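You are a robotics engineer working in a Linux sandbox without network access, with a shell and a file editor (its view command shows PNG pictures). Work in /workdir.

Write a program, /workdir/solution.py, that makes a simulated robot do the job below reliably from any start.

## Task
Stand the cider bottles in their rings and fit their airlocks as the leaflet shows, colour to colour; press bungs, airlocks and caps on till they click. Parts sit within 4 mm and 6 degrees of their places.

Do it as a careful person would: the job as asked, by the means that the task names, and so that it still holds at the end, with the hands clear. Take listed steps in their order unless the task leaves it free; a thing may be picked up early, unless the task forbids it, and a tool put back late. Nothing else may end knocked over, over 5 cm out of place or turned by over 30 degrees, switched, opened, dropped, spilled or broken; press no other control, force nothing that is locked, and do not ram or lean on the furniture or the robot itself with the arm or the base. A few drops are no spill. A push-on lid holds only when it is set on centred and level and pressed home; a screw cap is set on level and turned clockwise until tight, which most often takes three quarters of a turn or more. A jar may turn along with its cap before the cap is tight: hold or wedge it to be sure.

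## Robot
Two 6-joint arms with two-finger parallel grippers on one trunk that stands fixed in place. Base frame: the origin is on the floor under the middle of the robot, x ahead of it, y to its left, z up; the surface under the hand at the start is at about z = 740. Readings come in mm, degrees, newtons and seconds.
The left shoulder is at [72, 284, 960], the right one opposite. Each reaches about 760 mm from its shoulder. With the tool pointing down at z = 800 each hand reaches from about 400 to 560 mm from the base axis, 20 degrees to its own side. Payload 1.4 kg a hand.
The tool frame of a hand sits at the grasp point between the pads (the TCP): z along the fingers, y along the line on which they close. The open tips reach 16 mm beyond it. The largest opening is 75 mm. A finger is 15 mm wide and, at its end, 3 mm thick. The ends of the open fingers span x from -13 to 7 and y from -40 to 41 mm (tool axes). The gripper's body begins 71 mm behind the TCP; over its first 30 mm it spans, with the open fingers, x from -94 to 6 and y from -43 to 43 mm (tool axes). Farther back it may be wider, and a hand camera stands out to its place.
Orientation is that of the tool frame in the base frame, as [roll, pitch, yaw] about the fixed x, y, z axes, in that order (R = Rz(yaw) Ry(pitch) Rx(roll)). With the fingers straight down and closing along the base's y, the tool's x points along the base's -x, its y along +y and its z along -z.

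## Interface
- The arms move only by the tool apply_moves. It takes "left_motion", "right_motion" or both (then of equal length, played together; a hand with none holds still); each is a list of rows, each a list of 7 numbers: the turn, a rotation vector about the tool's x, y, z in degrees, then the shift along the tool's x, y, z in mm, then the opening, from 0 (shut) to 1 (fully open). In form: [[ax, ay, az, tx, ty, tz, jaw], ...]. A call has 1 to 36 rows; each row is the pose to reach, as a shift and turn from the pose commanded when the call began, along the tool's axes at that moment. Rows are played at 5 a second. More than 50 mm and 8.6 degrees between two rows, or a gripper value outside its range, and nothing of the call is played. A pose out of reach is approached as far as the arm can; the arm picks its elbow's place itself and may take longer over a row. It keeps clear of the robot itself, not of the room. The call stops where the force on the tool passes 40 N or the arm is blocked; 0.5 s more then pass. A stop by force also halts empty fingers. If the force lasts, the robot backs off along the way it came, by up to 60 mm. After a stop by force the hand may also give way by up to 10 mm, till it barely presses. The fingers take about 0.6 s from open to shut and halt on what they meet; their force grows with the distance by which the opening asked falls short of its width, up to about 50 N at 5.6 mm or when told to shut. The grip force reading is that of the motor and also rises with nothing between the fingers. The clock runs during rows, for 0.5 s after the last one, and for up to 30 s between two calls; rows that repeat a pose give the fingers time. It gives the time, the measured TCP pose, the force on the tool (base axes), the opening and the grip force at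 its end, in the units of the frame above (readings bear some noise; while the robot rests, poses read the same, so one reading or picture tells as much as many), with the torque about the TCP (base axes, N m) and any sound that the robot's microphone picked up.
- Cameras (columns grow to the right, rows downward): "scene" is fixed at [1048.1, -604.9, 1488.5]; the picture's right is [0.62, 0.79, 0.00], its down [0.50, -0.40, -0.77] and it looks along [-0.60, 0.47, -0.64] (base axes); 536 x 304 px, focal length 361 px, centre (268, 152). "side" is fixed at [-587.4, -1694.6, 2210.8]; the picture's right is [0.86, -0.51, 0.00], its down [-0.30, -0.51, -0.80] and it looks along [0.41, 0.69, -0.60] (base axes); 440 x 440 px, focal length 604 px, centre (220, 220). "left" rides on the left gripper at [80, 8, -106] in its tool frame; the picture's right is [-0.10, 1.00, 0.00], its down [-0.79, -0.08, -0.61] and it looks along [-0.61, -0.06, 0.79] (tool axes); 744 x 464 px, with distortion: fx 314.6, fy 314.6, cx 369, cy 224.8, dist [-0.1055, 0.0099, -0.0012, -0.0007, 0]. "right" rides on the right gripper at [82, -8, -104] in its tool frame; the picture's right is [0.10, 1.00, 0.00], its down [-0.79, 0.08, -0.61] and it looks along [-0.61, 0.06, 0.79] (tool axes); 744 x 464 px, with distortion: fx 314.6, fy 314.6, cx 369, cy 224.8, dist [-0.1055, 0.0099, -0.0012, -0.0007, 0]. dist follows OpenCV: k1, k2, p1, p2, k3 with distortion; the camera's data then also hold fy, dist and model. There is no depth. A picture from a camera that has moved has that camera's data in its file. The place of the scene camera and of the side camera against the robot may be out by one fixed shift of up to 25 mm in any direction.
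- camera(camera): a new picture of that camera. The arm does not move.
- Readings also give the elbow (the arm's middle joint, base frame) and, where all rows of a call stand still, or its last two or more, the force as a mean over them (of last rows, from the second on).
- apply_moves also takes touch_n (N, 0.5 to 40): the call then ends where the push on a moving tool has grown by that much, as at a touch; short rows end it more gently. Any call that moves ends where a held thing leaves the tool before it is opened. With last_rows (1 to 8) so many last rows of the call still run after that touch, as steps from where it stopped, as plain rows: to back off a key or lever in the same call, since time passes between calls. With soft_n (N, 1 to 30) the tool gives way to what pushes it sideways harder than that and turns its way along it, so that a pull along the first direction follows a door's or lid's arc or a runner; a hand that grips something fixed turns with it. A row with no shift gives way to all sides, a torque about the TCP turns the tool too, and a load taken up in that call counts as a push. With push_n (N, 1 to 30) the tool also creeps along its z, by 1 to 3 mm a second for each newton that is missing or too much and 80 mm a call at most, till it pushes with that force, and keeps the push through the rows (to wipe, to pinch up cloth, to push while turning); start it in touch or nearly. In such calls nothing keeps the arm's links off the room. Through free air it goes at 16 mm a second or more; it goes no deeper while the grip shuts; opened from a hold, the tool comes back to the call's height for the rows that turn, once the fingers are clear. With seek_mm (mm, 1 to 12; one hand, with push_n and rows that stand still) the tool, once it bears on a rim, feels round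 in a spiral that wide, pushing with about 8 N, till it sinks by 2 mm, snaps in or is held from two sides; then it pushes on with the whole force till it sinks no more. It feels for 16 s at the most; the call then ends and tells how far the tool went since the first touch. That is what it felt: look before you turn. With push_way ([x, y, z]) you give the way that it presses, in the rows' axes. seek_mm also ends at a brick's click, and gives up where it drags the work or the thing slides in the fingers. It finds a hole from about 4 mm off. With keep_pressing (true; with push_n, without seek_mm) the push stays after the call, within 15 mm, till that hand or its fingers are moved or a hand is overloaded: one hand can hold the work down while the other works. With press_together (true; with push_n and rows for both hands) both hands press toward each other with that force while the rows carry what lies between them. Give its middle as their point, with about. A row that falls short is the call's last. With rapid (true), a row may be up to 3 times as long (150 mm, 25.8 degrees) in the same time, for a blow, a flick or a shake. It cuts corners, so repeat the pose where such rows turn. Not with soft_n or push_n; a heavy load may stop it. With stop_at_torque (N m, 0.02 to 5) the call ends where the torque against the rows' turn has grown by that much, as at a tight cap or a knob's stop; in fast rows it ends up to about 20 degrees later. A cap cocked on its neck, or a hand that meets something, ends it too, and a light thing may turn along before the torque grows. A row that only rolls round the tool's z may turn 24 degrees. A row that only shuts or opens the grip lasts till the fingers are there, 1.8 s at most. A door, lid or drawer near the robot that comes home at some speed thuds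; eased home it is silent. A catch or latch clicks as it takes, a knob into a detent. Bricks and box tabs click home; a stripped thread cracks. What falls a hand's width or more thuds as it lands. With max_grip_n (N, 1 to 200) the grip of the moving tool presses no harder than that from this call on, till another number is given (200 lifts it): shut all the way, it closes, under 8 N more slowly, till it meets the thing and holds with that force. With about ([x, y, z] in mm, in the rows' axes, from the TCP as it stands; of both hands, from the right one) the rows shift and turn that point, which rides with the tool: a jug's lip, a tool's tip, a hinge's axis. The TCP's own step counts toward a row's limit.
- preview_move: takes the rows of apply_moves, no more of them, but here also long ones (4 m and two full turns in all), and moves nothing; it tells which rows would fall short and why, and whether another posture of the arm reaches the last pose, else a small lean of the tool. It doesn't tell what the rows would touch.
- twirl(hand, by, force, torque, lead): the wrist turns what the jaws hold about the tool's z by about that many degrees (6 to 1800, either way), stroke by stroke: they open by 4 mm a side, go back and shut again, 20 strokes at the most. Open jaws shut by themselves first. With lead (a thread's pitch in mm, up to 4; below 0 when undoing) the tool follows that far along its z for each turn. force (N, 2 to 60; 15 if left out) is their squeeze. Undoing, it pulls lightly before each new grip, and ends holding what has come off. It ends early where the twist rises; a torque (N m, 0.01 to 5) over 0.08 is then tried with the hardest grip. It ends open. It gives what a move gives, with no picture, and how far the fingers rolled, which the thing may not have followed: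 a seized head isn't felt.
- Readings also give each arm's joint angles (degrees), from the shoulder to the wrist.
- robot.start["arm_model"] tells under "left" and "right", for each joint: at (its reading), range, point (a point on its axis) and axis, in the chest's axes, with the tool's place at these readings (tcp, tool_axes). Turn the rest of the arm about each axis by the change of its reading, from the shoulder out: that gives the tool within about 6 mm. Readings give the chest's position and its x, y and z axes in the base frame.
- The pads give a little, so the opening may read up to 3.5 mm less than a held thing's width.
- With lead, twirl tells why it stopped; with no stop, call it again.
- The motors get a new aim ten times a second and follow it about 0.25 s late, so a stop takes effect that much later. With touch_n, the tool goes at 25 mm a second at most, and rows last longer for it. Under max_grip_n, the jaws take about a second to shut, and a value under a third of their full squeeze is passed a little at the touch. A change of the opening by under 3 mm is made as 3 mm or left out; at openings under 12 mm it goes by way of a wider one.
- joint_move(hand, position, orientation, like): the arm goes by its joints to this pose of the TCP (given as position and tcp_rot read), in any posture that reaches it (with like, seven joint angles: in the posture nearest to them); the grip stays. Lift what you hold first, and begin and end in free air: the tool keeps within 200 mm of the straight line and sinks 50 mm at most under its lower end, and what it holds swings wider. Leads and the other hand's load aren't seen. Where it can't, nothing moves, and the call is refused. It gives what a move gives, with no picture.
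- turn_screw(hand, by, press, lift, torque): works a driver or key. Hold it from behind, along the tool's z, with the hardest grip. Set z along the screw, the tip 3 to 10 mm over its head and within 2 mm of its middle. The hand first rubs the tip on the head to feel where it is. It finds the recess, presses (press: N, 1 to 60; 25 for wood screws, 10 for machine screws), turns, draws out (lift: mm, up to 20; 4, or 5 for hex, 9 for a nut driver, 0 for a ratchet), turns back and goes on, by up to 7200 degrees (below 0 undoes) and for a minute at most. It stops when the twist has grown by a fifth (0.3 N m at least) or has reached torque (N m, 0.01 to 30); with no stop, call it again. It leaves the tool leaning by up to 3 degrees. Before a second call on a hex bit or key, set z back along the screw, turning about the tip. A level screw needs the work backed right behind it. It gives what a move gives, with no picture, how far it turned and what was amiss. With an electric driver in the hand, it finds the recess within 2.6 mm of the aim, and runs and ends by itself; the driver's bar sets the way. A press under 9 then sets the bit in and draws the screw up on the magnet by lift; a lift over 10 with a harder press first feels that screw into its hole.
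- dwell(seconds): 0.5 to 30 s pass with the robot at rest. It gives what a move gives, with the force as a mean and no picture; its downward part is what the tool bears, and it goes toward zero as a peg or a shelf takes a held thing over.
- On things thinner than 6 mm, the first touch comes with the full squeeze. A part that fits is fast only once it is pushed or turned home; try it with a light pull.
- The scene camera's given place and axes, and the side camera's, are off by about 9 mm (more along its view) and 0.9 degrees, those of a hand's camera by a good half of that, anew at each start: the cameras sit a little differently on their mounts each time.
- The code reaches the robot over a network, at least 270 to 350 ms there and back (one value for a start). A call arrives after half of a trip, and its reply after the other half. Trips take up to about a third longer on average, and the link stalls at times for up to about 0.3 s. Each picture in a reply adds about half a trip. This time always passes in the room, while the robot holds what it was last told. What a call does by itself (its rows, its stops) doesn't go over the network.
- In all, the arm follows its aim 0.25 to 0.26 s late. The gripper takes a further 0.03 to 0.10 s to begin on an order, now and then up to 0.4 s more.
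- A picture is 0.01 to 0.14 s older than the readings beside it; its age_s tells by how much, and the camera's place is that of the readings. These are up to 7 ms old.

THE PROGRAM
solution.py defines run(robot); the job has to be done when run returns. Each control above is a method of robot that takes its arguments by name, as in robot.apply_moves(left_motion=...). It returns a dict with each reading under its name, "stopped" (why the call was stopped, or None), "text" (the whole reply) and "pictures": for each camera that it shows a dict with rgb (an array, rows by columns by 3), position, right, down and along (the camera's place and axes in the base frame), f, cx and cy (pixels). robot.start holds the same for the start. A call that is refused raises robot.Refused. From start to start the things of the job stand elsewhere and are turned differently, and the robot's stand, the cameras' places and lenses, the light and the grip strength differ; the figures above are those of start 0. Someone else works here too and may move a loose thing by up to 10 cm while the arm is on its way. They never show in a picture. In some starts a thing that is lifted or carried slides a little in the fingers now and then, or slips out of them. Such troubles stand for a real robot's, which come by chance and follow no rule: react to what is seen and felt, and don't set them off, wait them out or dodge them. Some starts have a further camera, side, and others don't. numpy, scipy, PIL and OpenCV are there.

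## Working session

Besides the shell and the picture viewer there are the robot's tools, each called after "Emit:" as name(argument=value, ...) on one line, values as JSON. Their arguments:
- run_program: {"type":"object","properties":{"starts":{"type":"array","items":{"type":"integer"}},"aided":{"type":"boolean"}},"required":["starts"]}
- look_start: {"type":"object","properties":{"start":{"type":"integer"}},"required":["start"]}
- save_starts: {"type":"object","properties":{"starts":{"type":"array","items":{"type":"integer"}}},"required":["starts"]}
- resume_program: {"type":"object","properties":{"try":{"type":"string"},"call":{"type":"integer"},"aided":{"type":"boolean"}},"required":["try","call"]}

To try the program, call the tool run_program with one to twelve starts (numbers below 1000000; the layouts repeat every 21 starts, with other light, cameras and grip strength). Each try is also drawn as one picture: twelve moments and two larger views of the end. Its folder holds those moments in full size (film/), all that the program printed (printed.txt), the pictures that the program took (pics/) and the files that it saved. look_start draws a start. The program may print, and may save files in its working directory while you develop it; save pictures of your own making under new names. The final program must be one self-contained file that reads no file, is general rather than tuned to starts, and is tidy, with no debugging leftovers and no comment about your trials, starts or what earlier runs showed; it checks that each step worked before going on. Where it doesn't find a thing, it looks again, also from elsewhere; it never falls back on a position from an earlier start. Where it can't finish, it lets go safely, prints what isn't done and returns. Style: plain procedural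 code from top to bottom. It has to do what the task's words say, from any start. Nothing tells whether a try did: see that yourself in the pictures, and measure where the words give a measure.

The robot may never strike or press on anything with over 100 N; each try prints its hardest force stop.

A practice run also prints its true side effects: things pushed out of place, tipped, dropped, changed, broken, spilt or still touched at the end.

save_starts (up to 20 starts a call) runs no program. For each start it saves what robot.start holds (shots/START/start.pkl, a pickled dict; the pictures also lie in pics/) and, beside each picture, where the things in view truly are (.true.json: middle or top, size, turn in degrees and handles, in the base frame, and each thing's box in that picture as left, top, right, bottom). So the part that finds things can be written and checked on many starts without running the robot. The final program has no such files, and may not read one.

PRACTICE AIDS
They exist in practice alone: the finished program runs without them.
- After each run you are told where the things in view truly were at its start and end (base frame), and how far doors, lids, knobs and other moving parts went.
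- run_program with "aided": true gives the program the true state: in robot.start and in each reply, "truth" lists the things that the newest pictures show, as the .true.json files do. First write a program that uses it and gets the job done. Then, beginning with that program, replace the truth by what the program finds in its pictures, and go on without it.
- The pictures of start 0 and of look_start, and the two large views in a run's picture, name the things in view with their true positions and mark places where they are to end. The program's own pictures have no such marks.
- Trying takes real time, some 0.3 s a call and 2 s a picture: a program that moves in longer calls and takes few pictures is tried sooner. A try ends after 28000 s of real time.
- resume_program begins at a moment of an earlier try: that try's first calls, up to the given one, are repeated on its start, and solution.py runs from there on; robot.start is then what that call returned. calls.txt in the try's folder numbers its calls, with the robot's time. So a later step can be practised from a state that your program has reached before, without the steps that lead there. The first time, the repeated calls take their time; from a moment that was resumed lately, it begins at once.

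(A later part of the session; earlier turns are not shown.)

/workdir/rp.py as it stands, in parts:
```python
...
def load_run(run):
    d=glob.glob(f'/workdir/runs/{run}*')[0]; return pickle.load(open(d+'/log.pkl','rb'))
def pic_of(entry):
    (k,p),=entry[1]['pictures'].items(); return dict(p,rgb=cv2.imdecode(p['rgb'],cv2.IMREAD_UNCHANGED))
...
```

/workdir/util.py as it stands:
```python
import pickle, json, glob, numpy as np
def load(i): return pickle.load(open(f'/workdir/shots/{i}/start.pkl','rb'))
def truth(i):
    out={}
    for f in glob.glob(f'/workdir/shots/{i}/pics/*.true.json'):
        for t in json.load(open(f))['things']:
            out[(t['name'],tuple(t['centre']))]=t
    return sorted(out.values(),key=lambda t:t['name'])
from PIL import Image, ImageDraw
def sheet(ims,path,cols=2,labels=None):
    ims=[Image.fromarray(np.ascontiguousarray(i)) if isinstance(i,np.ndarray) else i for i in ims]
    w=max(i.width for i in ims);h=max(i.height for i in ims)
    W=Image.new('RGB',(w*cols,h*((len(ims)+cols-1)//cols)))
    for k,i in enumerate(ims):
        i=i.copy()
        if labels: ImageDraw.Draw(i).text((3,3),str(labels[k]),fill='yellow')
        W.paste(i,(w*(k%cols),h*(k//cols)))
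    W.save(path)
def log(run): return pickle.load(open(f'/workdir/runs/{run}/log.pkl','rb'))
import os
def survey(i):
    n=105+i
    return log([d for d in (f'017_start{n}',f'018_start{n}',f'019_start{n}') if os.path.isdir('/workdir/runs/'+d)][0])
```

```bash
cd /workdir && cat src/5_move.py
```

```text
# ---------------------------------------------------------------- moving

def ask(control, **arguments):
    """Call one of the robot's controls and count the clicks heard."""
    reply = control(**arguments)
    world.clicks += "snap" in str(reply.get("heard"))
    return reply


def tool_pose(arm):
    return true_pose(arm, read_joints(arm))


def readings_for(arm, pose):
    q = inverse(arm, *compose(invert(foot_error(arm)), pose))
    return q - joint_error(arm, q)


def bearing(arm, q, point):
    """How far the soft joints must be commanded beyond q to push down with 1 N at this point."""
    return -COMPLIANCE * np.degrees(jacobian(arm, q, point)[2]) / 1000


def command_for(arm, pose):
    q = readings_for(arm, pose)
    return q + arm.trim - arm.burden * bearing(arm, q, pose[0])


def within_limits(q):
    """Joint angles that come near q, the shoulder and wrist making up for an elbow that can't straighten."""
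    excess = max(LIMITS[0, 2] + 0.3 - q[2], 0)
    return np.clip(q + excess * np.array([0, -0.49, 1, -0.51, 0, 0]), LIMITS[0] + 0.3, LIMITS[1] - 0.3)


def play(arm, commands, **options):
    """Send joint commands as rows; a stop of the call is a setback."""
    rows, last = [], arm.command
    for q in map(within_limits, commands):
        p, R = compose(invert(forward(arm, last)), forward(arm, q))
        count = int(max(norm(p) / 44, norm(angles(R)) / 7.6)) + 1
        rows += [last + (q - last) * (k + 1) / count for k in range(count)]
        last = q
    for k in range(0, len(rows), 36):
        origin = invert(forward(arm, arm.command))
        steps = [compose(origin, forward(arm, q)) for q in rows[k:k + 36]]
        motion = [[*angles(R).tolist(), *p.tolist(), arm.jaw] for p, R in steps]
        reply = ask(world.robot.apply_moves, **{arm.name + "_motion": motion}, **options)
        take_readings(reply)
        arm.command, arm.parked = rows[k:k + 36][-1], False
        if reply["stopped"]:
            arm.trim = np.zeros(6)
            arm.command = command_for(arm, tool_pose(arm))
            raise Setback(reply["stopped"])


def eased(count):
    return (1 - np.cos(np.pi * np.arange(1, count + 1) / count)) / 2


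def glide(arm, pose, step=10):
    """Go straight to a true pose, so many mm a row."""
    start = tool_pose(arm)
    twist = np.r_[pose[0] - start[0], angles(pose[1] @ start[1].T)]
    count = int(max(norm(twist[:3]) / step, norm(twist[3:]) / 4)) + 2
    play(arm, [command_for(arm, moved(start, twist * share)) for share in eased(count)])


def settle(arm, pose, tolerance=0.8):
    """Work off what the soft joints fall short of a true pose."""
    for _ in range(4):
        if norm(tool_pose(arm)[0] - pose[0]) < tolerance:
            break
        arm.trim = np.clip(arm.trim + 0.8 * (readings_for(arm, pose) - read_joints(arm)), -4, 4)
        play(arm, [command_for(arm, pose)] * 2)


def travel(arm, pose, *ignored):
    """Go to a true pose round all that is in the way, the other arm having made room."""
    for other in world.arms:
        if other is not arm and not other.parked and not other.load:
            park(other)
    load = arm.load and balls_of(arm.load.kind, arm.load.pose)
    path = find_path(arm, place_of(arm, tool_pose(arm)), place_of(arm, pose), arm.width, scene(*ignored), load,
                     upright=arm.burden > 0)
    if path is None:
        raise Setback("no free way")
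    follow(arm, path)


def follow(arm, path):
    for a, b in zip(path, path[1:]):
        p, R = poses_at(arm, np.linspace(a, b, 10))
        rows = max(norm(np.diff(p, axis=0)).sum() / 24, sum(norm(angles(A.T @ B)) for A, B in zip(R, R[1:])) / 4.5)
        places = a + eased(int(rows * (1.4 if arm.burden else 1)) + 3)[:, None] * (b - a)
        play(arm, [command_for(arm, pose) for pose in zip(*poses_at(arm, places))])


def own_side(arm, yaw, distance, height, swing, tilt):
    """A place whose angles count outward from the robot's middle."""
    return np.array([arm.side * yaw, distance, height, arm.side * swing, tilt, 0.0])


def parking(arm):
    return own_side(arm, 35, 250, 1100, 0, 28)


def park(arm):
    """Take an arm up and out of the way."""
    start, goal = place_of(arm, tool_pose(arm)), parking(arm)
    path = find_path(arm, start, goal, arm.width, scene())
    follow(arm, [start, start + [0, -20, 60, 0, 0, 0], goal] if path is None else path)
    arm.parked = True


def set_jaws(arm, width, **options):
    arm.jaw = float(np.clip(width / 75, 0, 1))
    play(arm, [arm.command] * 3, **options)


# ---------------------------------------------------------------- looking

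# Places from which a hand surveys the table: heading, distance, height, swing and tilt.
SURVEY = [(45, 260, 1040, 0, 11), (0, 260, 1040, 0, 11), (-45, 280, 1040, 0, 12), (-40, 420, 1060, 0, 27),
          (-10, 420, 1060, 0, 27), (22, 400, 1060, 0, 25), (0, 380, 1040, -50, 30), (-20, 380, 1040, 50, 30)]
MORE_SURVEY = [(85, 280, 1040, 0, 12), (55, 420, 1060, 0, 27), (70, 380, 1040, 50, 30), (-20, 220, 1040, 0, 10)]


def snapshot(arm):
    return make_view(arm, ask(world.robot.camera, camera=arm.name)["pictures"][arm.name])


def views_from(arm, places):
    views = []
    for place in places:
        travel(arm, poses_at(arm, own_side(arm, *place)))
        views.append(snapshot(arm))
    return views


def survey():
    """Map the table with both hand cameras."""
    views = []
    for arm in sorted(world.arms, key=lambda arm: arm.side * arm.reading[0][1]):
        views.append(snapshot(arm))
        park(arm)
    for arm in world.arms:
        views += views_from(arm, SURVEY)
    map_table(views)
    for arm in world.arms:
        missing = [thing for thing in world.things if not thing.pose]
        if missing:
            more = views_from(arm, MORE_SURVEY)
            for view in more:
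                study(view)
            for thing in missing:
                locate(thing, more + views)
    world.table = table_grid()


def search(thing):
    """Look for a thing from one place after another, nearest first to where it was last seen."""
    last = thing.last_seen
    stations = [(arm, place) for arm in world.arms for place in SURVEY + MORE_SURVEY]
    stations.sort(key=lambda s: norm(poses_at(s[0], own_side(s[0], *s[1]) + [0, 90, 0, 0, 0, 0])[0] - last))
    views = []
    for arm, place in stations:
        views += views_from(arm, [place])
        study(views[-1])
        if len(views) % 2 == 0 and locate(thing, views[::-1]):
            return
    raise Setback("not found")


def forget(thing):
    if thing.pose:
        thing.last_seen = tool_pose(thing.holder)[0] if thing.holder else middle_of(thing)
    thing.pose = thing.holder = thing.seat = None


def look(arm, *wanted):
    """Take a picture and follow all things in it, also those that have moved; gives the wanted ones that it shows."""
    view = snapshot(arm)
    seen = study(view)
    for thing in world.things:
        if thing.pose and thing.holder in (None, arm) and thing.slot not in seen:
            memory, loose = remember(), not (thing.holder or thing.seat or thing.kind == "ring")
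            if any(thing is other for other in wanted):
                loosen(thing, [6, 1.5, 6, 5, 15, 5] if thing.holder else
                       [6, 6, 0, 0, 0, 0] if is_standing(thing.pose) else [6, 6, 2, 4, 4, 15])
                seen[thing.slot] = track(view, thing)
            if not seen.get(thing.slot):
                restore(memory)
                if loose and outline(view, thing, thing.pose).share > 0.6 and not locate(thing, [view], middle_of(thing)):
                    restore(memory)
                place_camera(view)
                mark_hidden(view)
    return [thing for thing in wanted if seen.get(thing.slot)]
```

```bash
cd /workdir && cat src/6_job.py; cat dev.py; cat mk.sh
```

```text
# ---------------------------------------------------------------- taking and putting down

def pick(thing, grasp):
    """Take a thing up, checking by eye that it is still there and by touch that it is held."""
    arm = grasp.arm
    planned = goal = compose(ground_frame(thing.pose), grasp.tool)
    arm.jaw = grasp.width / 75
    travel(arm, (goal[0] + STANDOFF * way_back(goal[1]), goal[1]))
    for back in (22, 0):
        loosen(thing, [1, 1, 0, 0, 0, 0])
        seen = look(arm, thing)
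        if not seen and norm(compose(ground_frame(thing.pose), grasp.tool)[0] - planned[0]) < 10:
            forget(thing)
            raise Setback("it is not where it was")
        goal = compose(ground_frame(thing.pose), grasp.tool)
        if norm(goal[0] - planned[0]) > 10 or norm(angles(goal[1].T @ planned[1])) > 10:
            raise Setback("it has moved")
        glide(arm, (goal[0] + back * way_back(goal[1]), goal[1]))
    settle(arm, goal)
    miss = compose(invert(tool_pose(arm)), goal)[0]
    if norm(miss) > 5:
        raise Setback("the fingers did not get round it")
    set_jaws(arm, 0, max_grip_n=HOLD[thing.kind][2])
    if abs(arm.width - grasp.girth + 1) > 6:
        set_jaws(arm, grasp.width)
        raise Setback("the fingers missed it")
    assume(thing, (grasp.held[0] + miss * [1, 0, 1], grasp.held[1]), [2, 1, 2, 2, 4, 2], arm)
    arm.load, arm.burden, thing.seat = thing, BOTTLE_WEIGHT * (thing.kind == "bottle"), None
    glide(arm, (goal[0] + 35 * Z, goal[1]), 6)
    check_load(arm)


def check_load(arm):
    if arm.width < 6:
        raise Setback("it slipped from the fingers")
    loosen(arm.load, [0.7, 0.1, 0.7, 0.3, 1, 0.3])


def carrying(arm, foot, axis, R):
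    """The tool pose, turned about as R, at which the held thing has this foot and axis."""
    return holding(arm.load.pose, foot, aligning(R @ arm.load.pose[1][:, 2], axis) @ R)


def let_go(arm, sigma):
    """Open the fingers where the held thing is and draw back."""
    thing, (p, R) = arm.load, tool_pose(arm)
    assume(thing, compose((p, R), thing.pose), sigma)
    if arm.burden:
        arm.burden, arm.trim = 0.0, np.zeros(6)
        glide(arm, (p, R))
    arm.load = None
    set_jaws(arm, arm.width + 20)
    glide(arm, (p + 30 * way_back(R), R))


def lower(arm, foot, axis, R):
    """Lower the held thing gently; gives how far above this point its foot has come to rest."""
    glide(arm, carrying(arm, foot - 3 * Z, axis, R), 3)
    return (compose(tool_pose(arm), arm.load.pose)[0] - foot)[2]


def put_down(arm, keep_clear=None):
    """Put the held thing on the table where it is easy to take again."""
    thing = arm.load
    if not look(arm, thing):
        check_load(arm)
    (foot, attitude), R = resting_place(arm, thing, next_base(thing), future(thing.kind, thing), keep_clear)
    travel(arm, carrying(arm, foot + 25 * Z, attitude[:, 2], R))
    check_load(arm)
    look(arm, thing)
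    above = carrying(arm, foot + 6 * Z, attitude[:, 2], R)
    glide(arm, above)
    settle(arm, above, 1.5)
    lower(arm, foot, attitude[:, 2], R)
    let_go(arm, [1] * 6)
    thing.laid_ready = thing.kind != "bottle"
    assume(thing, (foot, attitude), [3, 3, 0.4, 0.3, 0.3, 0] if is_standing((foot, attitude)) else [4, 4, 1, 2, 2, 5])


def relay(thing, keep_clear=None, depth=0):
    """Bring a thing to a handy place, first taking away what is in the way."""
    grasp = any_grasp(thing, scene(thing))
    if grasp:
        pick(thing, grasp)
        return put_down(grasp.arm, keep_clear)
    others = sorted((other for other in loose_things() if other is not thing and other.pose),
                    key=lambda other: norm(middle_of(other) - middle_of(thing)))[:7]
    if depth > 1 or not any_grasp(thing, scene(thing, *others)):
        raise Setback("no hand can get at it")
    for other in others[::-1]:
        rest = [kept for kept in others if kept is not other]
        if any_grasp(thing, scene(thing, *rest)):
            others = rest
    relay(min(others, key=lambda other: any_grasp(other, scene(other)) is None), thing, depth + 1)


# ---------------------------------------------------------------- fitting

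def loose_things():
    return [thing for thing in world.things if thing.kind in STEPS and not thing.seat]


def seat_for(thing):
    """The ring or bottle on which a part belongs."""
    if thing.kind == "float":
        return next(the("bottle", colour) for colour in COLOURS if "float" not in the("bottle", colour).stack)
    return the("ring" if thing.kind == "bottle" else "bottle", thing.colour)


def next_base(thing):
    return the("ring", seat_for(thing).colour).pose[0]


def future(kind, thing):
    """The solids that a part of this kind may have to keep clear of when its turn comes."""
    solids = scene(*[other for other in world.things if other.kind in STEPS])
    for colour in COLOURS:
        stack = STEPS[:STEPS.index(kind) + (colour != seat_for(thing).colour)]
        solids += solids_of(the("bottle", colour), the("ring", colour).pose, stack) if stack else []
    return solids


def insert(arm, seat):
    """Set the held part on its seat, aiming by eye and trying afresh where it lands on the rim."""
    thing = arm.load
    kind = thing.kind
    look(arm, thing)
    way = fitting(arm, kind, thing.pose, seat.pose[0], scene(), 2)
    if way is None:
        thing.failures += 1
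        return put_down(arm)
    R, (base, attitude) = way[1], seat.pose
    back = level(heading(R[:, 1]) - 90)
    travel(arm, carrying(arm, base + Z * (MOUTH[kind] + HOVER) - 30 * back, Z, R))
    check_load(arm)
    loosen(seat, [0.7, 0.7, 0, 0, 0, 0])
    look(arm, thing, seat)
    for dodge in (0 * X, 0 * X, 2 * back, -2 * back, 2 * np.cross(Z, back), -2 * np.cross(Z, back)):
        for _ in range(3):
            over = carrying(arm, on_axis(seat, MOUTH[kind] + HOVER) + dodge, Z, R)
            glide(arm, over)
            settle(arm, over, 1.5)
            check_load(arm)
            seen = look(arm, thing, seat)
            if norm(carrying(arm, on_axis(seat, MOUTH[kind] + HOVER) + dodge, Z, R)[0] - over[0]) < 3:
                break
        if not any(other is thing for other in seen):
            raise Setback("the held part is not seen")
        close = carrying(arm, on_axis(seat, MOUTH[kind] + 4) + dodge, Z, R)
        glide(arm, close, 4)
        settle(arm, close, 0.6)
        if lower(arm, on_axis(seat, RELEASE[kind]) + dodge, Z, R) < (MOUTH[kind] - RELEASE[kind]) / 2:
            let_go(arm, [1] * 6)
            thing.seat = seat
            assume(thing, (on_axis(seat, SEAT[kind]), np.eye(3)), [1.5, 1.5, 1, *[LEAN[kind]] * 2, 0])
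            return
    raise Setback("it does not go in")


def on_axis(seat, height):
    return seat.pose[0] + seat.pose[1][:, 2] * height


def push_until_click(arm, lever):
    """Push down ever harder at this point of the tool, holding it steady sideways, then ease off."""
    clicks, start, (p, R) = world.clicks, arm.command, arm.reading
    point = p + R @ lever
    J = jacobian(arm, read_joints(arm), point)
    push, steer = bearing(arm, read_joints(arm), point), np.zeros(6)
    for force in np.arange(3, 43, 3):
        play(arm, [start + push * (force - 1.5) + steer, start + push * force + steer])
        if world.clicks > clicks:
            break
        now = arm.reading
        drift = np.r_[(point - now[0] - now[1] @ lever) * [1, 1, 0], angles(R @ now[1].T) / 2]
        steer += 0.7 * np.linalg.lstsq(J, drift, rcond=None)[0]
    play(arm, [start + (arm.command - start) * share for share in np.linspace(0.9, 0, 8)])
    return world.clicks > clicks


def press(thing, handy):
    """Press a part that sits on its stack till it clicks."""
    kind, bottle = thing.kind, thing.seat
    arm, (p, R), width = pressing(kind, bottle.pose[0], scene(thing, bottle), handy)
    offset = p - bottle.pose[0] - Z * SEAT[kind]
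    arm.jaw = width / 75
    travel(arm, (p + Z * PRESS_GAP[kind], R))
    if not any(other is thing for other in look(arm, thing, bottle)):
        forget(thing)
        raise Setback("it does not sit on its bottle")
    lean = aligning(Z, thing.pose[1][:, 2])
    goal = compose((thing.pose[0], lean), (offset + Z * 4 * (kind != "airlock"), R))
    glide(arm, goal, 6)
    settle(arm, goal)
    if kind == "airlock":
        set_jaws(arm, 0, max_grip_n=35)
    glide(arm, (on_axis(bottle, SEAT[kind]) + offset, R), 2)
    clicked = push_until_click(arm, R.T @ (Z * PRESS[kind][0] - offset))
    if kind == "airlock":
        set_jaws(arm, width)
    glide(arm, (p + Z * PRESS_GAP[kind], R))
    loosen(bottle, [0.7, 0.7, 0, 0, 0, 0])
    if not clicked:
        raise Setback("no click")


def confirm(thing, arm):
    """Make sure that a part which has been set on its seat is home, and count it to its stack."""
    if thing.kind in PRESS:
        press(thing, arm)
    elif thing.kind == "bottle":
        if not look(arm, thing) or norm((thing.pose[0] - thing.seat.pose[0])[:2]) > 4:
            forget(thing)
            raise Setback("it does not stand in its ring")
    if thing.kind != "bottle":
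        thing.seat.stack.append(thing.kind)
        thing.pose = None
    thing.fitted = True


# ---------------------------------------------------------------- the job

def is_open(thing, grasp, solids):
    """Whether there is a way from afar to where a grasp begins."""
    p, R = compose(ground_frame(thing.pose), grasp.tool)
    goal = place_of(grasp.arm, (p + STANDOFF * way_back(R), R))
    return find_path(grasp.arm, parking(grasp.arm), goal, grasp.width, solids) is not None


def endangered():
    """A loose part that would be hard to get at once the bottles and their fittings stand in its way."""
    for thing in loose_things():
        if thing.pose and thing.failures < 4 and norm(thing.pose[0] - thing.safe_at) > 5:
            solids = future(thing.kind, thing)
            later = any_grasp(thing, solids)
            now = later and later.cost > 6 and any_grasp(thing, scene(thing))
            if not later or (now and now.cost < later.cost - 3) or not is_open(thing, later, solids):
                return thing
            thing.safe_at = thing.pose[0]


def advance(thing):
    """Take the next step with this part."""
    if thing.seat:
        return confirm(thing, min(world.arms, key=lambda arm: arm.parked))
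    if thing.holder:
        return insert(thing.holder, seat_for(thing))
    if not thing.pose:
        return search(thing)
    plan = direct_plan(thing, thing.pose, seat_for(thing).pose[0], scene(thing), scene(thing))
    if plan:
        pick(thing, plan.grasp)
    else:
        relay(thing)


def recover():
    """After a setback, note what has left the fingers and lift the working hand clear."""
    for arm in world.arms:
        if not arm.parked:
            if arm.load and arm.width < 6:
                forget(arm.load)
                arm.load, arm.burden, arm.trim = None, 0.0, np.zeros(6)
            if not arm.load and arm.jaw == 0:
                set_jaws(arm, arm.width + 20)
            p, R = tool_pose(arm)
            if clearance(arm, p[None], R[None], arm.width, scene())[0] < 15:
                glide(arm, (p + 30 * way_back(R), R))


def attempt(step, thing):
    """Do a step with a thing; a setback counts against that thing."""
    try:
        step(thing)
    except (Setback, world.robot.Refused) as setback:
        print(f"{thing.colour} {thing.kind}: {setback}")
        thing.failures += 1
        try:
            recover()
        except (Setback, world.robot.Refused) as setback:
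            print(f"drawing back: {setback}")


def next_part(kind):
    """The part of this kind to go on with: one that is under way or laid ready, else the one farthest off."""
    parts = [thing for thing in world.things if thing.kind == kind and not thing.fitted]
    return min(parts, default=None, key=lambda thing: (
        not (thing.holder or thing.seat), thing.failures // 2, thing.pose is None, not thing.laid_ready,
        -min(norm((thing.pose[0] - arm.base)[:2]) for arm in world.arms) if thing.pose else 0))


def do_step(kind):
    """Fit all three parts of one kind; tells whether that worked."""
    for _ in range(60):
        thing = next_part(kind)
        if thing is None or thing.failures > 8:
            return thing is None
        stray = [arm.load for arm in world.arms if arm.load and arm.load is not thing]
        risky = None if stray or thing.holder or thing.seat else endangered()
        if stray:
            attempt(lambda held: put_down(held.holder), stray[0])
        elif risky:
            attempt(relay, risky)
        else:
            attempt(advance, thing)
    return False


def run(robot):
    new_world(robot)
    survey()
    for kind in STEPS:
        if not do_step(kind):
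            break
    for arm in world.arms:
        if arm.load:
            attempt(lambda held: put_down(held.holder), arm.load)
        park(arm)
    undone = [f"{thing.colour} {thing.kind}" for thing in world.things if thing.kind in STEPS and not thing.fitted]
    print("Not fitted: " + ", ".join(undone) if undone else "All three bottles are fitted.")


# ======== development wrapper
import pickle as _pk, time as _time, traceback as _tb
_LOG, _TRACE = [], []
def _truth(thing):
    T = [t for t in (world.reply.get("truth") or []) if t["name"].split()[-1] == thing.kind and (thing.colour in ("white", "yellow") or t["name"].startswith(thing.colour))]
    if not T: return ""
    pose = compose(tool_pose(thing.holder), thing.pose) if thing.holder else thing.pose
    if pose is None: return " true%s" % [t["centre"] for t in T]
    c = middle_of(thing, pose); t = min(T, key=lambda t: norm(np.array(t["centre"]) - c))
    return " est%s t%.0f err%s t%s" % (c.round(1), between(pose[1][:, 2], Z), (c - t["centre"]).round(1), t["tilt"])
def _say(*a): _TRACE.append("%3d %6.1f " % (len(_LOG), world.reply["t"]) + " ".join(map(str, a)))
def _name(t): return t.kind[:3] + "-" + t.colour[0] if hasattr(t, "kind") else t.name if hasattr(t, "name") else ""
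_ask = ask
def ask(control, **kw):
    reply = _ask(control, **kw)
    r = dict(reply); world.reply = {**world.reply, **r}
    r["pictures"] = {k: dict(p, rgb=cv2.imencode(".png", np.ascontiguousarray(p["rgb"]), [cv2.IMWRITE_PNG_COMPRESSION, 1])[1]) for k, p in (r.get("pictures") or {}).items()}
    _LOG.append((kw, r))
    if r.get("heard") or r.get("stopped"): _say("   HEARD/STOP", r.get("heard"), r.get("stopped"))
    return reply
def _wrap(name, after=None):
    f = globals()[name]
    def g(*a, **k):
        if not after: _say(name, *[_name(x) for x in a], a[1].info.round() if name == "pick" else "")
        r = f(*a, **k)
        if after: _say("  ", name, after(r, *a))
        return r
    globals()[name] = g
for _n in ("pick", "put_down", "insert", "press", "search", "recover", "survey"): _wrap(_n)
_fits = {}
_fit = fit
def fit(view, thing, reach=None):
    m = _fit(view, thing, reach); _fits[thing.slot] = m; return m
def _m(t): m = _fits.get(t.slot); return "[%.2f n%d s%.1f]" % (m.score, m.count, m.surprise) if m else "[none]"
_wrap("look", lambda r, arm, *w: " | ".join(_name(t) + ("" if any(t is x for x in r) else " UNSEEN") + _m(t) + _truth(t) for t in w))
_wrap("settle", lambda r, arm, pose, *a: "miss%s trim%s" % ((tool_pose(arm)[0] - pose[0]).round(1), arm.trim.round(1)))
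_wrap("lower", lambda r, *a: "%.1f" % r)
_wrap("set_jaws", lambda r, arm, *a: "w%.1f f%.1f" % (arm.width, world.reply[arm.name + "_finger_force"]))
_wrap("push_until_click", lambda r, *a: r)
_wrap("locate", lambda r, t, *a: "%s %s %s" % (_name(t), r, _truth(t)))
_print = print
def print(*a): _say("PRINT", *a); _print(*[str(x)[:110] for x in a])
_run = run
def run(robot):
    t0 = _time.process_time(); np.set_printoptions(suppress=True, linewidth=200)
    start = dict(robot.start, pictures={k: dict(p, rgb=None) for k, p in robot.start["pictures"].items()}); world.reply = robot.start
    try: _run(robot)
    except Exception: _print(_tb.format_exc()[-900:])
    _print("calls %d pics %d t %.0f cpu %.0f" % (len(_LOG), sum("camera" in k for k, _ in _LOG), world.reply["t"], _time.process_time() - t0))
    open("trace.txt", "w").write("\n".join(_TRACE) + "\n"); _pk.dump((start, _LOG), open("log.pkl", "wb"))
#!/bin/bash
cd /workdir; cat src/[0-9]_*.py > solution.py; [ "$1" = final ] || cat dev.py "$@" >> solution.py; python -c "import ast;ast.parse(open('solution.py').read())"
```

View /workdir/start0/pics/000_scene.png

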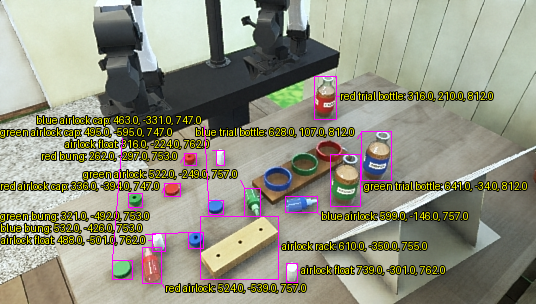

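```bash
cd /workdir && ls runs | tail -5; ls runs/021*; head -150 runs/021_start21/trace.txt; cat rp.py off.py ed.py mock.py both.sh
```

```text
019_start123
019_start124
019_start125
020_start21
021_start21
calls.txt
film
film.png
log.pkl
pics
printed.txt
solution.py
trace.txt
  0    0.0 survey 
 37   77.8    locate rin-r True 
 37   77.8    locate rin-g True 
 37   77.8    locate rin-b True 
 37   77.8    locate bot-r True  est[315.4 210.2 812.9] t0 err[-0.6  0.2  0.9] t0
 37   77.8    locate bot-g True  est[639.1 -35.1 813.9] t0 err[-1.9 -1.1  1.9] t0
 37   77.8    locate bot-b True  est[626.6 107.1 813.1] t0 err[-1.4  0.1  1.1] t0
 37   77.8    locate air-r True  est[ 525.7 -539.8  757.2] t93 err[ 1.7 -0.8  0.2] t91
 37   77.8    locate air-g True  est[ 522.1 -248.3  756.8] t91 err[ 0.1  0.7 -0.2] t90
 37   77.8    locate air-b True  est[ 598.6 -146.2  757.2] t90 err[-0.4 -0.2  0.2] t90
 37   77.8    locate rac-y True  est[ 609.8 -349.3  755.2] t0 err[-0.2  0.7  0.2] t0
 37   77.8    locate flo-w True  est[ 738.8 -299.9  762.5] t0 err[-0.2  1.1  0.5] t0
 37   77.8    locate flo-w True  est[ 488.3 -501.8  762.2] t0 err[ 0.3 -0.8  0.2] t0
 37   77.8    locate flo-w True  est[ 315.7 -223.4  762.7] t0 err[-0.3  0.6  0.7] t0
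 37   77.8 pick bot-g  [ 25.  42.   0.   0. 132.  34.   0.]
 39   99.8    look bot-g UNSEEN[none] est[640.7 -33.6 813.7] t1 err[-0.3  0.4  1.7] t0
 39   99.8 PRINT green bottle: it is not where it was
 39   99.8 recover 
 39   99.8 pick bot-b  [-19.  44.   0.   0. 132.  34.   0.]
 43  114.5    look bot-b[0.98 n43 s1.3] est[627.9 108.5 813.4] t1 err[-0.1  1.5  1.4] t0
 45  117.2    look bot-b[0.83 n48 s1.7] est[627.7 108.4 813.5] t1 err[-0.3  1.4  1.5] t0
 48  122.3    settle miss[-0.1  0.  -0.4] trim[-0.1  0.3 -0.3  0.2 -0.1 -0.1]
 49  124.4    set_jaws w33.8 f38.7
 50  126.7 insert left rin-b 
 51  126.7    look bot-b[0.87 n59 s1.4] est[624.4 110.1 845.4] t0 err[-1.6  2.1  3.4] t1
 54  133.6    look bot-b[0.89 n54 s0.3] est[ 476.2 -126.   863.3] t1 err[-1.8  2.   2.3] t1 | rin-b UNSEEN[none]
 59  141.2    settle miss[-0.7 -0.5  0.9] trim[-0.2  0.5 -1.   0.  -0.1 -0.4]
 60  141.2    look bot-b[0.85 n53 s0.5] est[ 499.4 -150.8  866.2] t0 err[-1.6  1.2  2.2] t0 | rin-b UNSEEN[none]
 65  148.6    settle miss[0.7 0.4 0.4] trim[ 0.1 -0.4  0.6 -0.9  0.4 -0.1]
 66  151.7    lower 2.1
 68  154.7    set_jaws w53.6 f0.0
 70  156.5    look bot-b[0.79 n41 s1.5] est[ 499.8 -150.4  833.2] t0 err[-1.2  0.6  1.2] t0
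 70  156.5 pick bot-r  [-19.  16.   0.   0. 132.  34.   0.]
 73  164.4    look bot-r[0.80 n60 s1.4] est[313.4 211.1 813.3] t0 err[-2.6  1.1  1.3] t0
 75  167.3    look bot-r[0.87 n68 s1.3] est[313.3 211.1 813.3] t0 err[-2.7  1.1  1.3] t0
 77  170.9    settle miss[-0.4 -0.1 -0.7] trim[-0.3  0.1  0.2 -0.4 -0.1 -0.1]
 78  173.0    set_jaws w33.5 f40.7
 79  175.3 insert left rin-r 
 80  175.3    look bot-r[0.89 n70 s1.3] est[313.8 210.2 847.9] t1 err[-2.2  1.2  1.9] t0
 83  181.7    look bot-r[0.80 n43 s1.8] est[472.3  64.7 865.9] t1 err[-1.7  2.7  2.9] t1 | rin-r UNSEEN[none]
 85  185.5    settle miss[-0.1 -1.3 -0.5] trim[ 0.   0.8 -1.5  1.1  0.3  0. ]
 86  185.5    look bot-r[0.81 n34 s1.3] est[497.3  48.8 863.7] t1 err[-2.7  1.8  2.7] t1 | rin-r[1.00 n49 s3.1]
 91  192.9    settle miss[-0.2 -0.1  0.8] trim[-0.  -0.8  1.3 -0.9 -0.  -0. ]
 92  196.0    lower 3.5
 94  198.9    set_jaws w53.6 f0.0
 96  200.5    look bot-r[0.88 n52 s1.5] est[498.4  51.8 831.7] t0 err[-0.6  0.8 -0.3] t0
 96  200.5 search bot-g 
103  222.6    locate bot-g True  est[640.8 -33.1 812.7] t0 err[-0.2  0.9  0.7] t0
103  222.6 pick bot-g  [ 25.  40.   0.   0. 132.  34.   0.]
106  235.2    look bot-g UNSEEN[none] est[640.8 -33.1 812.7] t0 err[-0.2  0.9  0.7] t0
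106  235.2 PRINT green bottle: it is not where it was
106  235.2 recover 
106  235.2 search bot-g 
111  249.8    locate bot-g True  est[641.  -33.1 812.7] t0 err[-0.   0.9  0.7] t0
111  249.8 pick bot-g  [ 15.  44.   0.   0. 132.  34.   0.]
114  262.5    look bot-g UNSEEN[none] est[641.  -33.1 812.7] t0 err[-0.   0.9  0.7] t0
114  262.5 PRINT green bottle: it is not where it was
114  262.5 recover 
114  262.5 search bot-g 
119  277.0    locate bot-g True  est[640.8 -32.9 812.6] t1 err[-0.2  1.1  0.6] t0
119  277.0 pick bot-g  [ 15.  48.   0.   0. 132.  34.   0.]
122  289.6    look bot-g UNSEEN[none] est[640.8 -32.9 812.6] t1 err[-0.2  1.1  0.6] t0
122  289.6 PRINT green bottle: it is not where it was
122  289.6 recover 
122  289.6 search bot-g 
127  304.1    locate bot-g True  est[640.9 -33.1 812.6] t0 err[-0.1  0.9  0.6] t0
127  304.1 pick bot-g  [  5.  48.   0.   0. 132.  34.   0.]
131  317.8    look bot-g UNSEEN[none] est[640.9 -33.1 812.6] t0 err[-0.1  0.9  0.6] t0
131  317.8 PRINT green bottle: it is not where it was
131  317.8 recover 
131  317.8 search bot-g 
136  332.1    locate bot-g True  est[640.7 -33.1 812.6] t0 err[-0.3  0.9  0.6] t0
136  332.1 pick bot-g  [ 15.  42.   0.   0. 132.  34.   0.]
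139  344.7    look bot-g UNSEEN[none] est[640.7 -33.1 812.6] t0 err[-0.3  0.9  0.6] t0
139  344.7 PRINT green bottle: it is not where it was
139  344.7 recover 
139  344.7 search bot-g 
144  359.1    locate bot-g True  est[640.6 -33.2 812.6] t0 err[-0.4  0.8  0.6] t0
144  359.1 pick bot-g  [ 25.  42.   0.   0. 132.  34.   0.]
147  371.8    look bot-g[0.91 n21 s1.3] est[640.  -33.1 812.8] t0 err[-1.   0.9  0.8] t0
149  374.5    look bot-g[0.96 n50 s0.5] est[639.7 -33.  812.8] t0 err[-1.3  1.   0.8] t0
150  376.8    settle miss[ 0.4 -0.1  0.1] trim[0. 0. 0. 0. 0. 0.]
151  378.9    set_jaws w33.5 f40.9
152  381.1 insert right rin-g 
153  381.1    look bot-g[0.97 n58 s1.0] est[638.  -33.6 846. ] t0 err[-1.   1.4  2. ] t1
156  387.0    look bot-g[1.00 n61 s0.5] est[468.  -67.3 862.7] t1 err[-2.  -0.3  0.7] t1 | rin-g UNSEEN[none]
161  394.5    settle miss[0.1 0.6 0.4] trim[ 0.2  0.   0.  -0.5  0.3  0. ]
162  394.5    look bot-g[0.95 n57 s0.3] est[499.3 -48.3 866.1] t0 err[-1.7 -0.3  1.1] t0 | rin-g UNSEEN[none]
167  401.9    settle miss[-0.3 -1.2 -1.3] trim[-0.  -0.3  0.5 -1.1  0.3  0.1]
168  404.8    lower 1.5
170  408.1    set_jaws w53.3 f0.1
172  409.8    look bot-g[0.94 n46 s2.6] est[498.8 -49.4 832.9] t0 err[-1.2  0.6  0.9] t0
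172  409.8 pick bun-b  [-15.  16.   0.   0.  20.  34.   0.]
175  418.0    locate bun-b True  est[ 518.  -373.1  753. ] t0 err[-0.  -0.1 -0. ] t0
175  418.0    look bun-b UNSEEN[1.00 n74 s0.2] est[ 518.  -373.1  753. ] t0 err[-0.  -0.1 -0. ] t0
175  418.0 PRINT blue bung: it has moved
175  418.0 recover 
175  418.0 pick bun-b  [ 1. 20.  0.  0. 20. 34.  0.]
177  421.6    look bun-b[1.00 n63 s0.4] est[ 517.8 -373.2  753. ] t0 err[-0.2 -0.2 -0. ] t0
179  424.4    look bun-b[1.00 n75 s0.7] est[ 517.7 -373.3  752.9] t0 err[-0.3 -0.3 -0.1] t0
183  430.5    settle miss[0.2 0.2 0.2] trim[ 0.1 -0.1 -0.3  0.3  0.2 -0.1]
184  433.0    set_jaws w29.4 f16.7
185  435.3 insert right bot-b 
186  435.3    look bun-b[0.72 n58 s2.8] est[ 520.6 -374.1  786.1] t3 err[ 1.6 -1.1 -1.9] t0
189  441.3    look bun-b[0.68 n55 s0.7] est[ 472.1 -159.2  937. ] t0 err[ 2.1  1.8 -3. ] t3 | bot-b[0.91 n61 s0.8] est[ 499.6 -150.5  834.1] t1 err[-1.4  0.5  2.1] t0
191  444.9    settle miss[-0.3 -1.   0.3] trim[ 0.1  0.1  0.1 -0.2  0.1 -0.2]
192  444.9    look bun-b[0.70 n57 s0.8] est[ 499.2 -150.2  933.7] t0 err[ 2.2  1.8 -3.3] t4 | bot-b[0.96 n46 s0.8] est[ 499.6 -150.6  834.1] t1 err[-1.4  0.4  2.1] t0
197  452.9    settle miss[-0.5 -0.1  0.3] trim[ 0.  -0.6  0.8 -0.5 -0.2 -0.1]
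198  455.3    lower 5.5
199  457.4    set_jaws w53.0 f0.0
200  459.1 press bun-b right 
202  460.9    look bun-b UNSEEN[0.64 n44 s2.7] est[ 499.4 -150.   907.6] t0 err[-2.6 -0.  -5.4] t25 | bot-b[0.94 n46 s1.1] est[ 499.7 -150.6  834.1] t1 err[-1.3  0.4  2.1] t0
202  460.9 PRINT blue bung: it does not sit on its bottle
202  460.9 recover 
202  460.9 pick bun-g  [-36.  24.   0.   0.  20.  34.   0.]
205  468.8    look bun-g[0.98 n63 s1.2] est[ 322.1 -493.3  752.6] t0 err[ 1.1 -1.3 -0.4] t0
207  471.6    look bun-g[0.97 n73 s0.9] est[ 322.1 -493.4  752.6] t0 err[ 1.1 -1.4 -0.4] t0
212  479.0    settle miss[-0.7 -0.4 -0.1] trim[ 0.  -0.1  0.   0.  -0.  -0.2]
213  481.5    set_jaws w29.4 f16.7
214  483.7 insert right bot-g 
215  483.7    look bun-g[0.72 n55 s4.4] est[ 327.3 -497.5  783.4] t9 err[ 6.3 -4.5 -3.6] t0
215  483.7 put_down right 
216  483.7    look bun-g[0.74 n58 s2.2] est[ 328.7 -498.4  782.4] t9 err[ 7.7 -5.4 -4.6] t0
219  492.3    look bun-g[0.76 n58 s1.5] est[ 310.1 -548.2  778.5] t0 err[ 7.1 -6.2 -7.5] t9
221  495.7    settle miss[ 0.2  0.5 -0.7] trim[ 0.   0.2 -0.1 -0.1  0.1  0. ]
222  497.4    lower -2.2
223  499.0    set_jaws w49.6 f0.0
224  500.9 pick bun-g  [-45.  24.   0.   0.  20.  34.   0.]
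226  503.6    look bun-g[0.97 n66 s3.2] est[ 303.7 -541.   752.9] t0 err[ 1.7 -2.  -0.1] t0
226  503.6 PRINT green bung: it has moved
226  503.6 recover 
226  503.6 pick bun-r  [71. 32.  0.  0. 20. 34.  0.]
229  513.6    look bun-r[1.00 n67 s1.3] est[ 261.5 -297.9  753. ] t0 err[-0.5 -0.9  0. ] t0
231  516.4    look bun-r[1.00 n76 s0.7] est[ 261.3 -297.9  753. ] t0 err[-0.7 -0.9  0. ] t0
236  524.0    settle miss[-0.3 -1.2 -0.2] trim[-0.4  0.   0.   0.1 -0.2 -0.5]
237  526.6    set_jaws w27.6 f16.8
238  528.9 insert right bot-r 
239  528.9    look bun-r[0.67 n55 s3.0] est[ 262.7 -295.3  787.1] t5 err[ 1.7  1.7 -0.9] t0
242  536.3    look bun-r[0.75 n61 s1.6] est[477.6  33.5 931.6] t1 err[ 2.6  3.5 -5.4] t5 | bot-r[0.95 n55 s1.8] est[497.4  51.4 832.1] t1 err[-1.6  0.4  0.1] t0
244  539.9    settle miss[ 0.8 -0.2  0.6] trim[-0.2  0.6 -1.   0.6 -0.  -0.4]
245  539.9    look bun-r[0.74 n60 s1.0] est[498.4  50.4 932. ] t0 err[ 3.4  3.4 -6. ] t6 | bot-r[0.98 n44 s1.5] est[497.3  51.5 832.1] t1 err[-1.7  0.5  0.1] t0
250  548.0    settle miss[-0.9 -0.7 -1.6] trim[ 0.  -0.6  1.4 -0.7  0.1  0.1]
251  550.3    lower 5.8
252  552.9    set_jaws w50.8 f0.1
253  554.5 press bun-r right 
257  568.5    look bun-r UNSEEN[0.36 n25 s2.2] est[496.8  50.9 905.6] t0 err[-2.2 -0.1 -9.4] t37 | bot-r[0.84 n41 s1.1] est[497.6  51.3 832.2] t1 err[-1.4  0.3  0.2] t0
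257  568.5 PRINT red bung: it does not sit on its bottle
257  568.5 recover 
257  568.5 search bun-r 
262  583.4    locate bun-r False  true[[499.0, 51.0, 915.0]]
from off import *
import off
def load_run(run):
    d=glob.glob(f'/workdir/runs/{run}*')[0]; return pickle.load(open(d+'/log.pkl','rb'))
def pic_of(entry):
    (k,p),=entry[1]['pictures'].items(); return dict(p,rgb=cv2.imdecode(p['rgb'],cv2.IMREAD_UNCHANGED))
if __name__=='__main__':
    start,LOG=load_run(sys.argv[1]); n=list(map(int,sys.argv[2:]))
    util.sheet([pic_of(LOG[k-1])['rgb'] for k in n],'view/a.png',2,n)
import sys, glob, time, pickle
import util
for f in sorted(glob.glob('/workdir/src/[0-9]_*.py')): exec(compile(open(f).read(),f,'exec'))
np.set_printoptions(precision=2,suppress=True,linewidth=190)
def views_of(L):
    V=[]
    for l in L:
        take_readings(l['r']); V.append(make_view(world.arms[l['hand']=='right'],l['pic']))
    return V
def true_things(T):
    out=[]
    for t in T:
        w=t['name'].split(); kind=w[-1]; colour={'float':'white','rack':'yellow'}.get(kind,w[0]); c=np.array(t['centre'],float)
        if kind=='airlock': R=turn(Z*(t['yaw']+90))@turn(Y*-t['tilt']); p=c-41*R[:,2]
        else: R=turn(Z*t['yaw']); p=c.copy(); p[2]=t['foot_top_z'][0]
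        out.append((kind,colour,p,R))
    return out
def draw(view,lines,scale=1):
    im=cv2.resize(view.lens['rgb'].astype(np.uint8),None,fx=scale,fy=scale,interpolation=cv2.INTER_CUBIC)
    for px,col in lines:
        for u,v in px: cv2.circle(im,(int((u+.5)*scale),int((v+.5)*scale)),0 if scale<2 else 1,col,-1)
    return im
def anchor(i,kinds=('bung','cap','bottle','airlock','float')):
    T=true_things(util.truth(i)); used=[]
    for k,c,p,R in T:
        if k not in kinds: continue
        t=next((t for t in world.things if t.kind==k and t.colour==c and t.pose is None),None)
        if t is not None and not any(u==(k,c) and norm(p-q)<5 for u,q in used): assume(t,(p,R),[.3,.3,.3,.3,.3,.3]); used.append(((k,c),p))
def overlay(view,scale=1,things=None):
    place_camera(view); mark_hidden(view); lines=[]
    for t in things or world.things:
        if t.pose:
            l=outline(view,t,pose_in(view,t))
            if len(l.points):
                o,f=edge_offsets(view,t.colour,l,2); g=f&(abs(o)<1)
                lines+=[(l.pixels[g],(255,255,0)),(l.pixels[~g],(255,0,255))]
    im=draw(view,lines,scale)
    for c in cv2.findContours(view.behind_hand,cv2.RETR_LIST,cv2.CHAIN_APPROX_NONE)[0]: cv2.polylines(im,[c*scale],True,(0,255,255))
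    return im
def load_map(i):
    world.arms,world.things,world.cov,world.leaflet=pickle.load(open(f'/workdir/maps/{i}.pkl','rb'))
    for k,c,p,R in true_things(util.truth(i)):
        if k in('cap','bottle') and the(k,c).pose is None: the(k,c).pose=(p,R)

def survey_world(i):
    L=util.survey(i); new_world(Record(start=dict(L[0]['r'],pictures={h:next(l['pic'] for l in L if l['hand']==h) for h in('left','right')}),Refused=ValueError)); return L
class Ed:
    def __init__(s,f): s.f='/workdir/src/'+f; s.s=open(s.f).read()
    def sub(s,a,b):
        assert s.s.count(a)==1,(a,s.s.count(a)); s.s=s.s.replace(a,b); open(s.f,'w').write(s.s); return s
    def span(s,a,b,new):
        i=s.s.index(a); j=s.s.index(b,i) if b else len(s.s); s.s=s.s[:i]+new+s.s[j:]; open(s.f,'w').write(s.s); return s
from off import *
import traceback, top
from scipy.spatial.transform import Rotation as Ro
class Refused(Exception): pass
def mock_run(i,verbose=False):
    global look,survey,search,play,any_grasp
    survey_world(i); rb=world.robot
    arms,things,cov,leaf=pickle.load(open(f'/workdir/maps/{i}.pkl','rb'))
    stats=Record(calls=0,rows=0,pics=0,log=[],worst=99)
    def set_reply(arm,q):
        arm.reading=forward(arm,q)
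    def m_play(arm,commands,**o):
        c=np.array(commands); over=max(norm(forward(arm,x)[0]-forward(arm,within_limits(x))[0]) for x in c)
        if over>4 and not stats.pressing: stats.log.append(f'LIMIT{over:.0f}')
        q=within_limits(c[-1]); arm.command=q; arm.parked=False; stats.calls+=1; stats.rows+=len(c)
        set_reply(arm,q+arm.burden*bearing(arm,q,forward(arm,q)[0]))
        arm.width=arm.jaw*75 if arm.jaw else stats.girth
    stats.pressing=False; stats.girth=34
    def m_look(arm,*w): stats.pics+=1; return list(w)
    def m_survey():
        for a,b in zip(world.arms,arms): a.errors=b.errors
        for arm in world.arms: park(arm)
        for a,b in zip(world.things,things): a.pose=b.pose
        for k,c,p,R in true_things(util.truth(i)):
            if k in('cap','bottle') and the(k,c).pose is None: the(k,c).pose=(p,R)
        world.leaflet=leaf; world.table=table_grid()
    def m_push(arm,lever): stats.calls+=8; stats.rows+=24; return True
    G=globals(); import off
    o_pick,o_put=ORIG['pick'],ORIG['put_down']
    def m_pick(t,g):
        stats.girth=g.girth; stats.log.append(f'{t.kind[:3]}-{t.colour[0]}:{g.arm.name[0]}{g.info[1]:.0f}'+(f'b{g.info[2]:.0f}s{g.info[3]:.0f}h{g.info[4]:.0f}' if g.info[2] or g.info[3] or g.girth==17 else '')+(f'(c{g.cost:.0f})' if g.cost>6 else '')); o_pick(t,g)
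    def m_put(a,k=None):
        stats.log[-1]+='>'
        if len(stats.log)>3 and len(set(stats.log[-3:]))==1:
            pickle.dump((world.arms,world.things,world.cov,world.leaflet,world.table),open(f'/tmp/loop{i}.pkl','wb')); util.sheet([top.top_view()],f'view/loop{i}.png',1); raise KeyboardInterrupt
        o_put(a,k)
    def m_path(arm,a,b,w,S,load=None,upright=False):
        r=ORIG['find_path'](arm,a,b,w,S,load,upright)
        if r is None and not np.allclose(a,parking(arm)):
            stats.log.append(f'NOPATH{a.round()}{b.round()}{clearance(arm,*poses_at(arm,np.array([a,b])),w,S,load).round()}'); pickle.dump((arm,a,b,w,S,load,upright),open(f'/tmp/path{i}.pkl','wb')); raise KeyboardInterrupt
        return r
    off.find_path=m_path
    def m_print(*a): stats.log.append('['+' '.join(map(str,a))+']')
    off.__dict__.update(play=m_play,look=m_look,survey=m_survey,push_until_click=m_push,pick=m_pick,put_down=m_put,print=m_print)
    t0=time.time()
    try: off.run(rb)
    except KeyboardInterrupt: pass
    except Exception: traceback.print_exc()
    print(f'L{i}',' '.join(stats.log[:70]).replace('[All three bottles are fitted.]','OK'),f'| {stats.calls}c {stats.rows}r {stats.pics}p {time.time()-t0:.0f}s',flush=True)
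ORIG=dict(find_path=find_path,pick=pick,put_down=put_down)
for i in map(int,sys.argv[1:]): mock_run(i)
export OMP_NUM_THREADS=1 OPENBLAS_NUM_THREADS=1; python $1 0 1 2 3 4 5 6 7 8 9 10 > o1 2>&1 & python $1 11 12 13 14 15 16 17 18 19 20 >o2 2>&1; wait; cat o1 o2
```

```bash
cd /workdir && cat util.py | head -60; cat > t20.py <<'EOF'
from rp import *
start,LOG=load_run('021')
ims=[]
for n in (179,186,192,216,239,245):
    im=pic_of(LOG[n-1])['rgb']; ims.append(cv2.resize(im[130:390,230:520],None,fx=2,fy=2,interpolation=cv2.INTER_CUBIC))
util.sheet(ims,'view/a.png',3,[179,186,192,216,239,245])
EOF
python t20.py
```

```text
import pickle, json, glob, numpy as np
def load(i): return pickle.load(open(f'/workdir/shots/{i}/start.pkl','rb'))
def truth(i):
    out={}
    for f in glob.glob(f'/workdir/shots/{i}/pics/*.true.json'):
        for t in json.load(open(f))['things']:
            out[(t['name'],tuple(t['centre']))]=t
    return sorted(out.values(),key=lambda t:t['name'])
from PIL import Image, ImageDraw
def sheet(ims,path,cols=2,labels=None):
    ims=[Image.fromarray(np.ascontiguousarray(i)) if isinstance(i,np.ndarray) else i for i in ims]
    w=max(i.width for i in ims);h=max(i.height for i in ims)
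    W=Image.new('RGB',(w*cols,h*((len(ims)+cols-1)//cols)))
    for k,i in enumerate(ims):
        i=i.copy()
        if labels: ImageDraw.Draw(i).text((3,3),str(labels[k]),fill='yellow')
        W.paste(i,(w*(k%cols),h*(k//cols)))
    W.save(path)
def log(run): return pickle.load(open(f'/workdir/runs/{run}/log.pkl','rb'))
import os
def survey(i):
    n=105+i
    return log([d for d in (f'017_start{n}',f'018_start{n}',f'019_start{n}') if os.path.isdir('/workdir/runs/'+d)][0])
```

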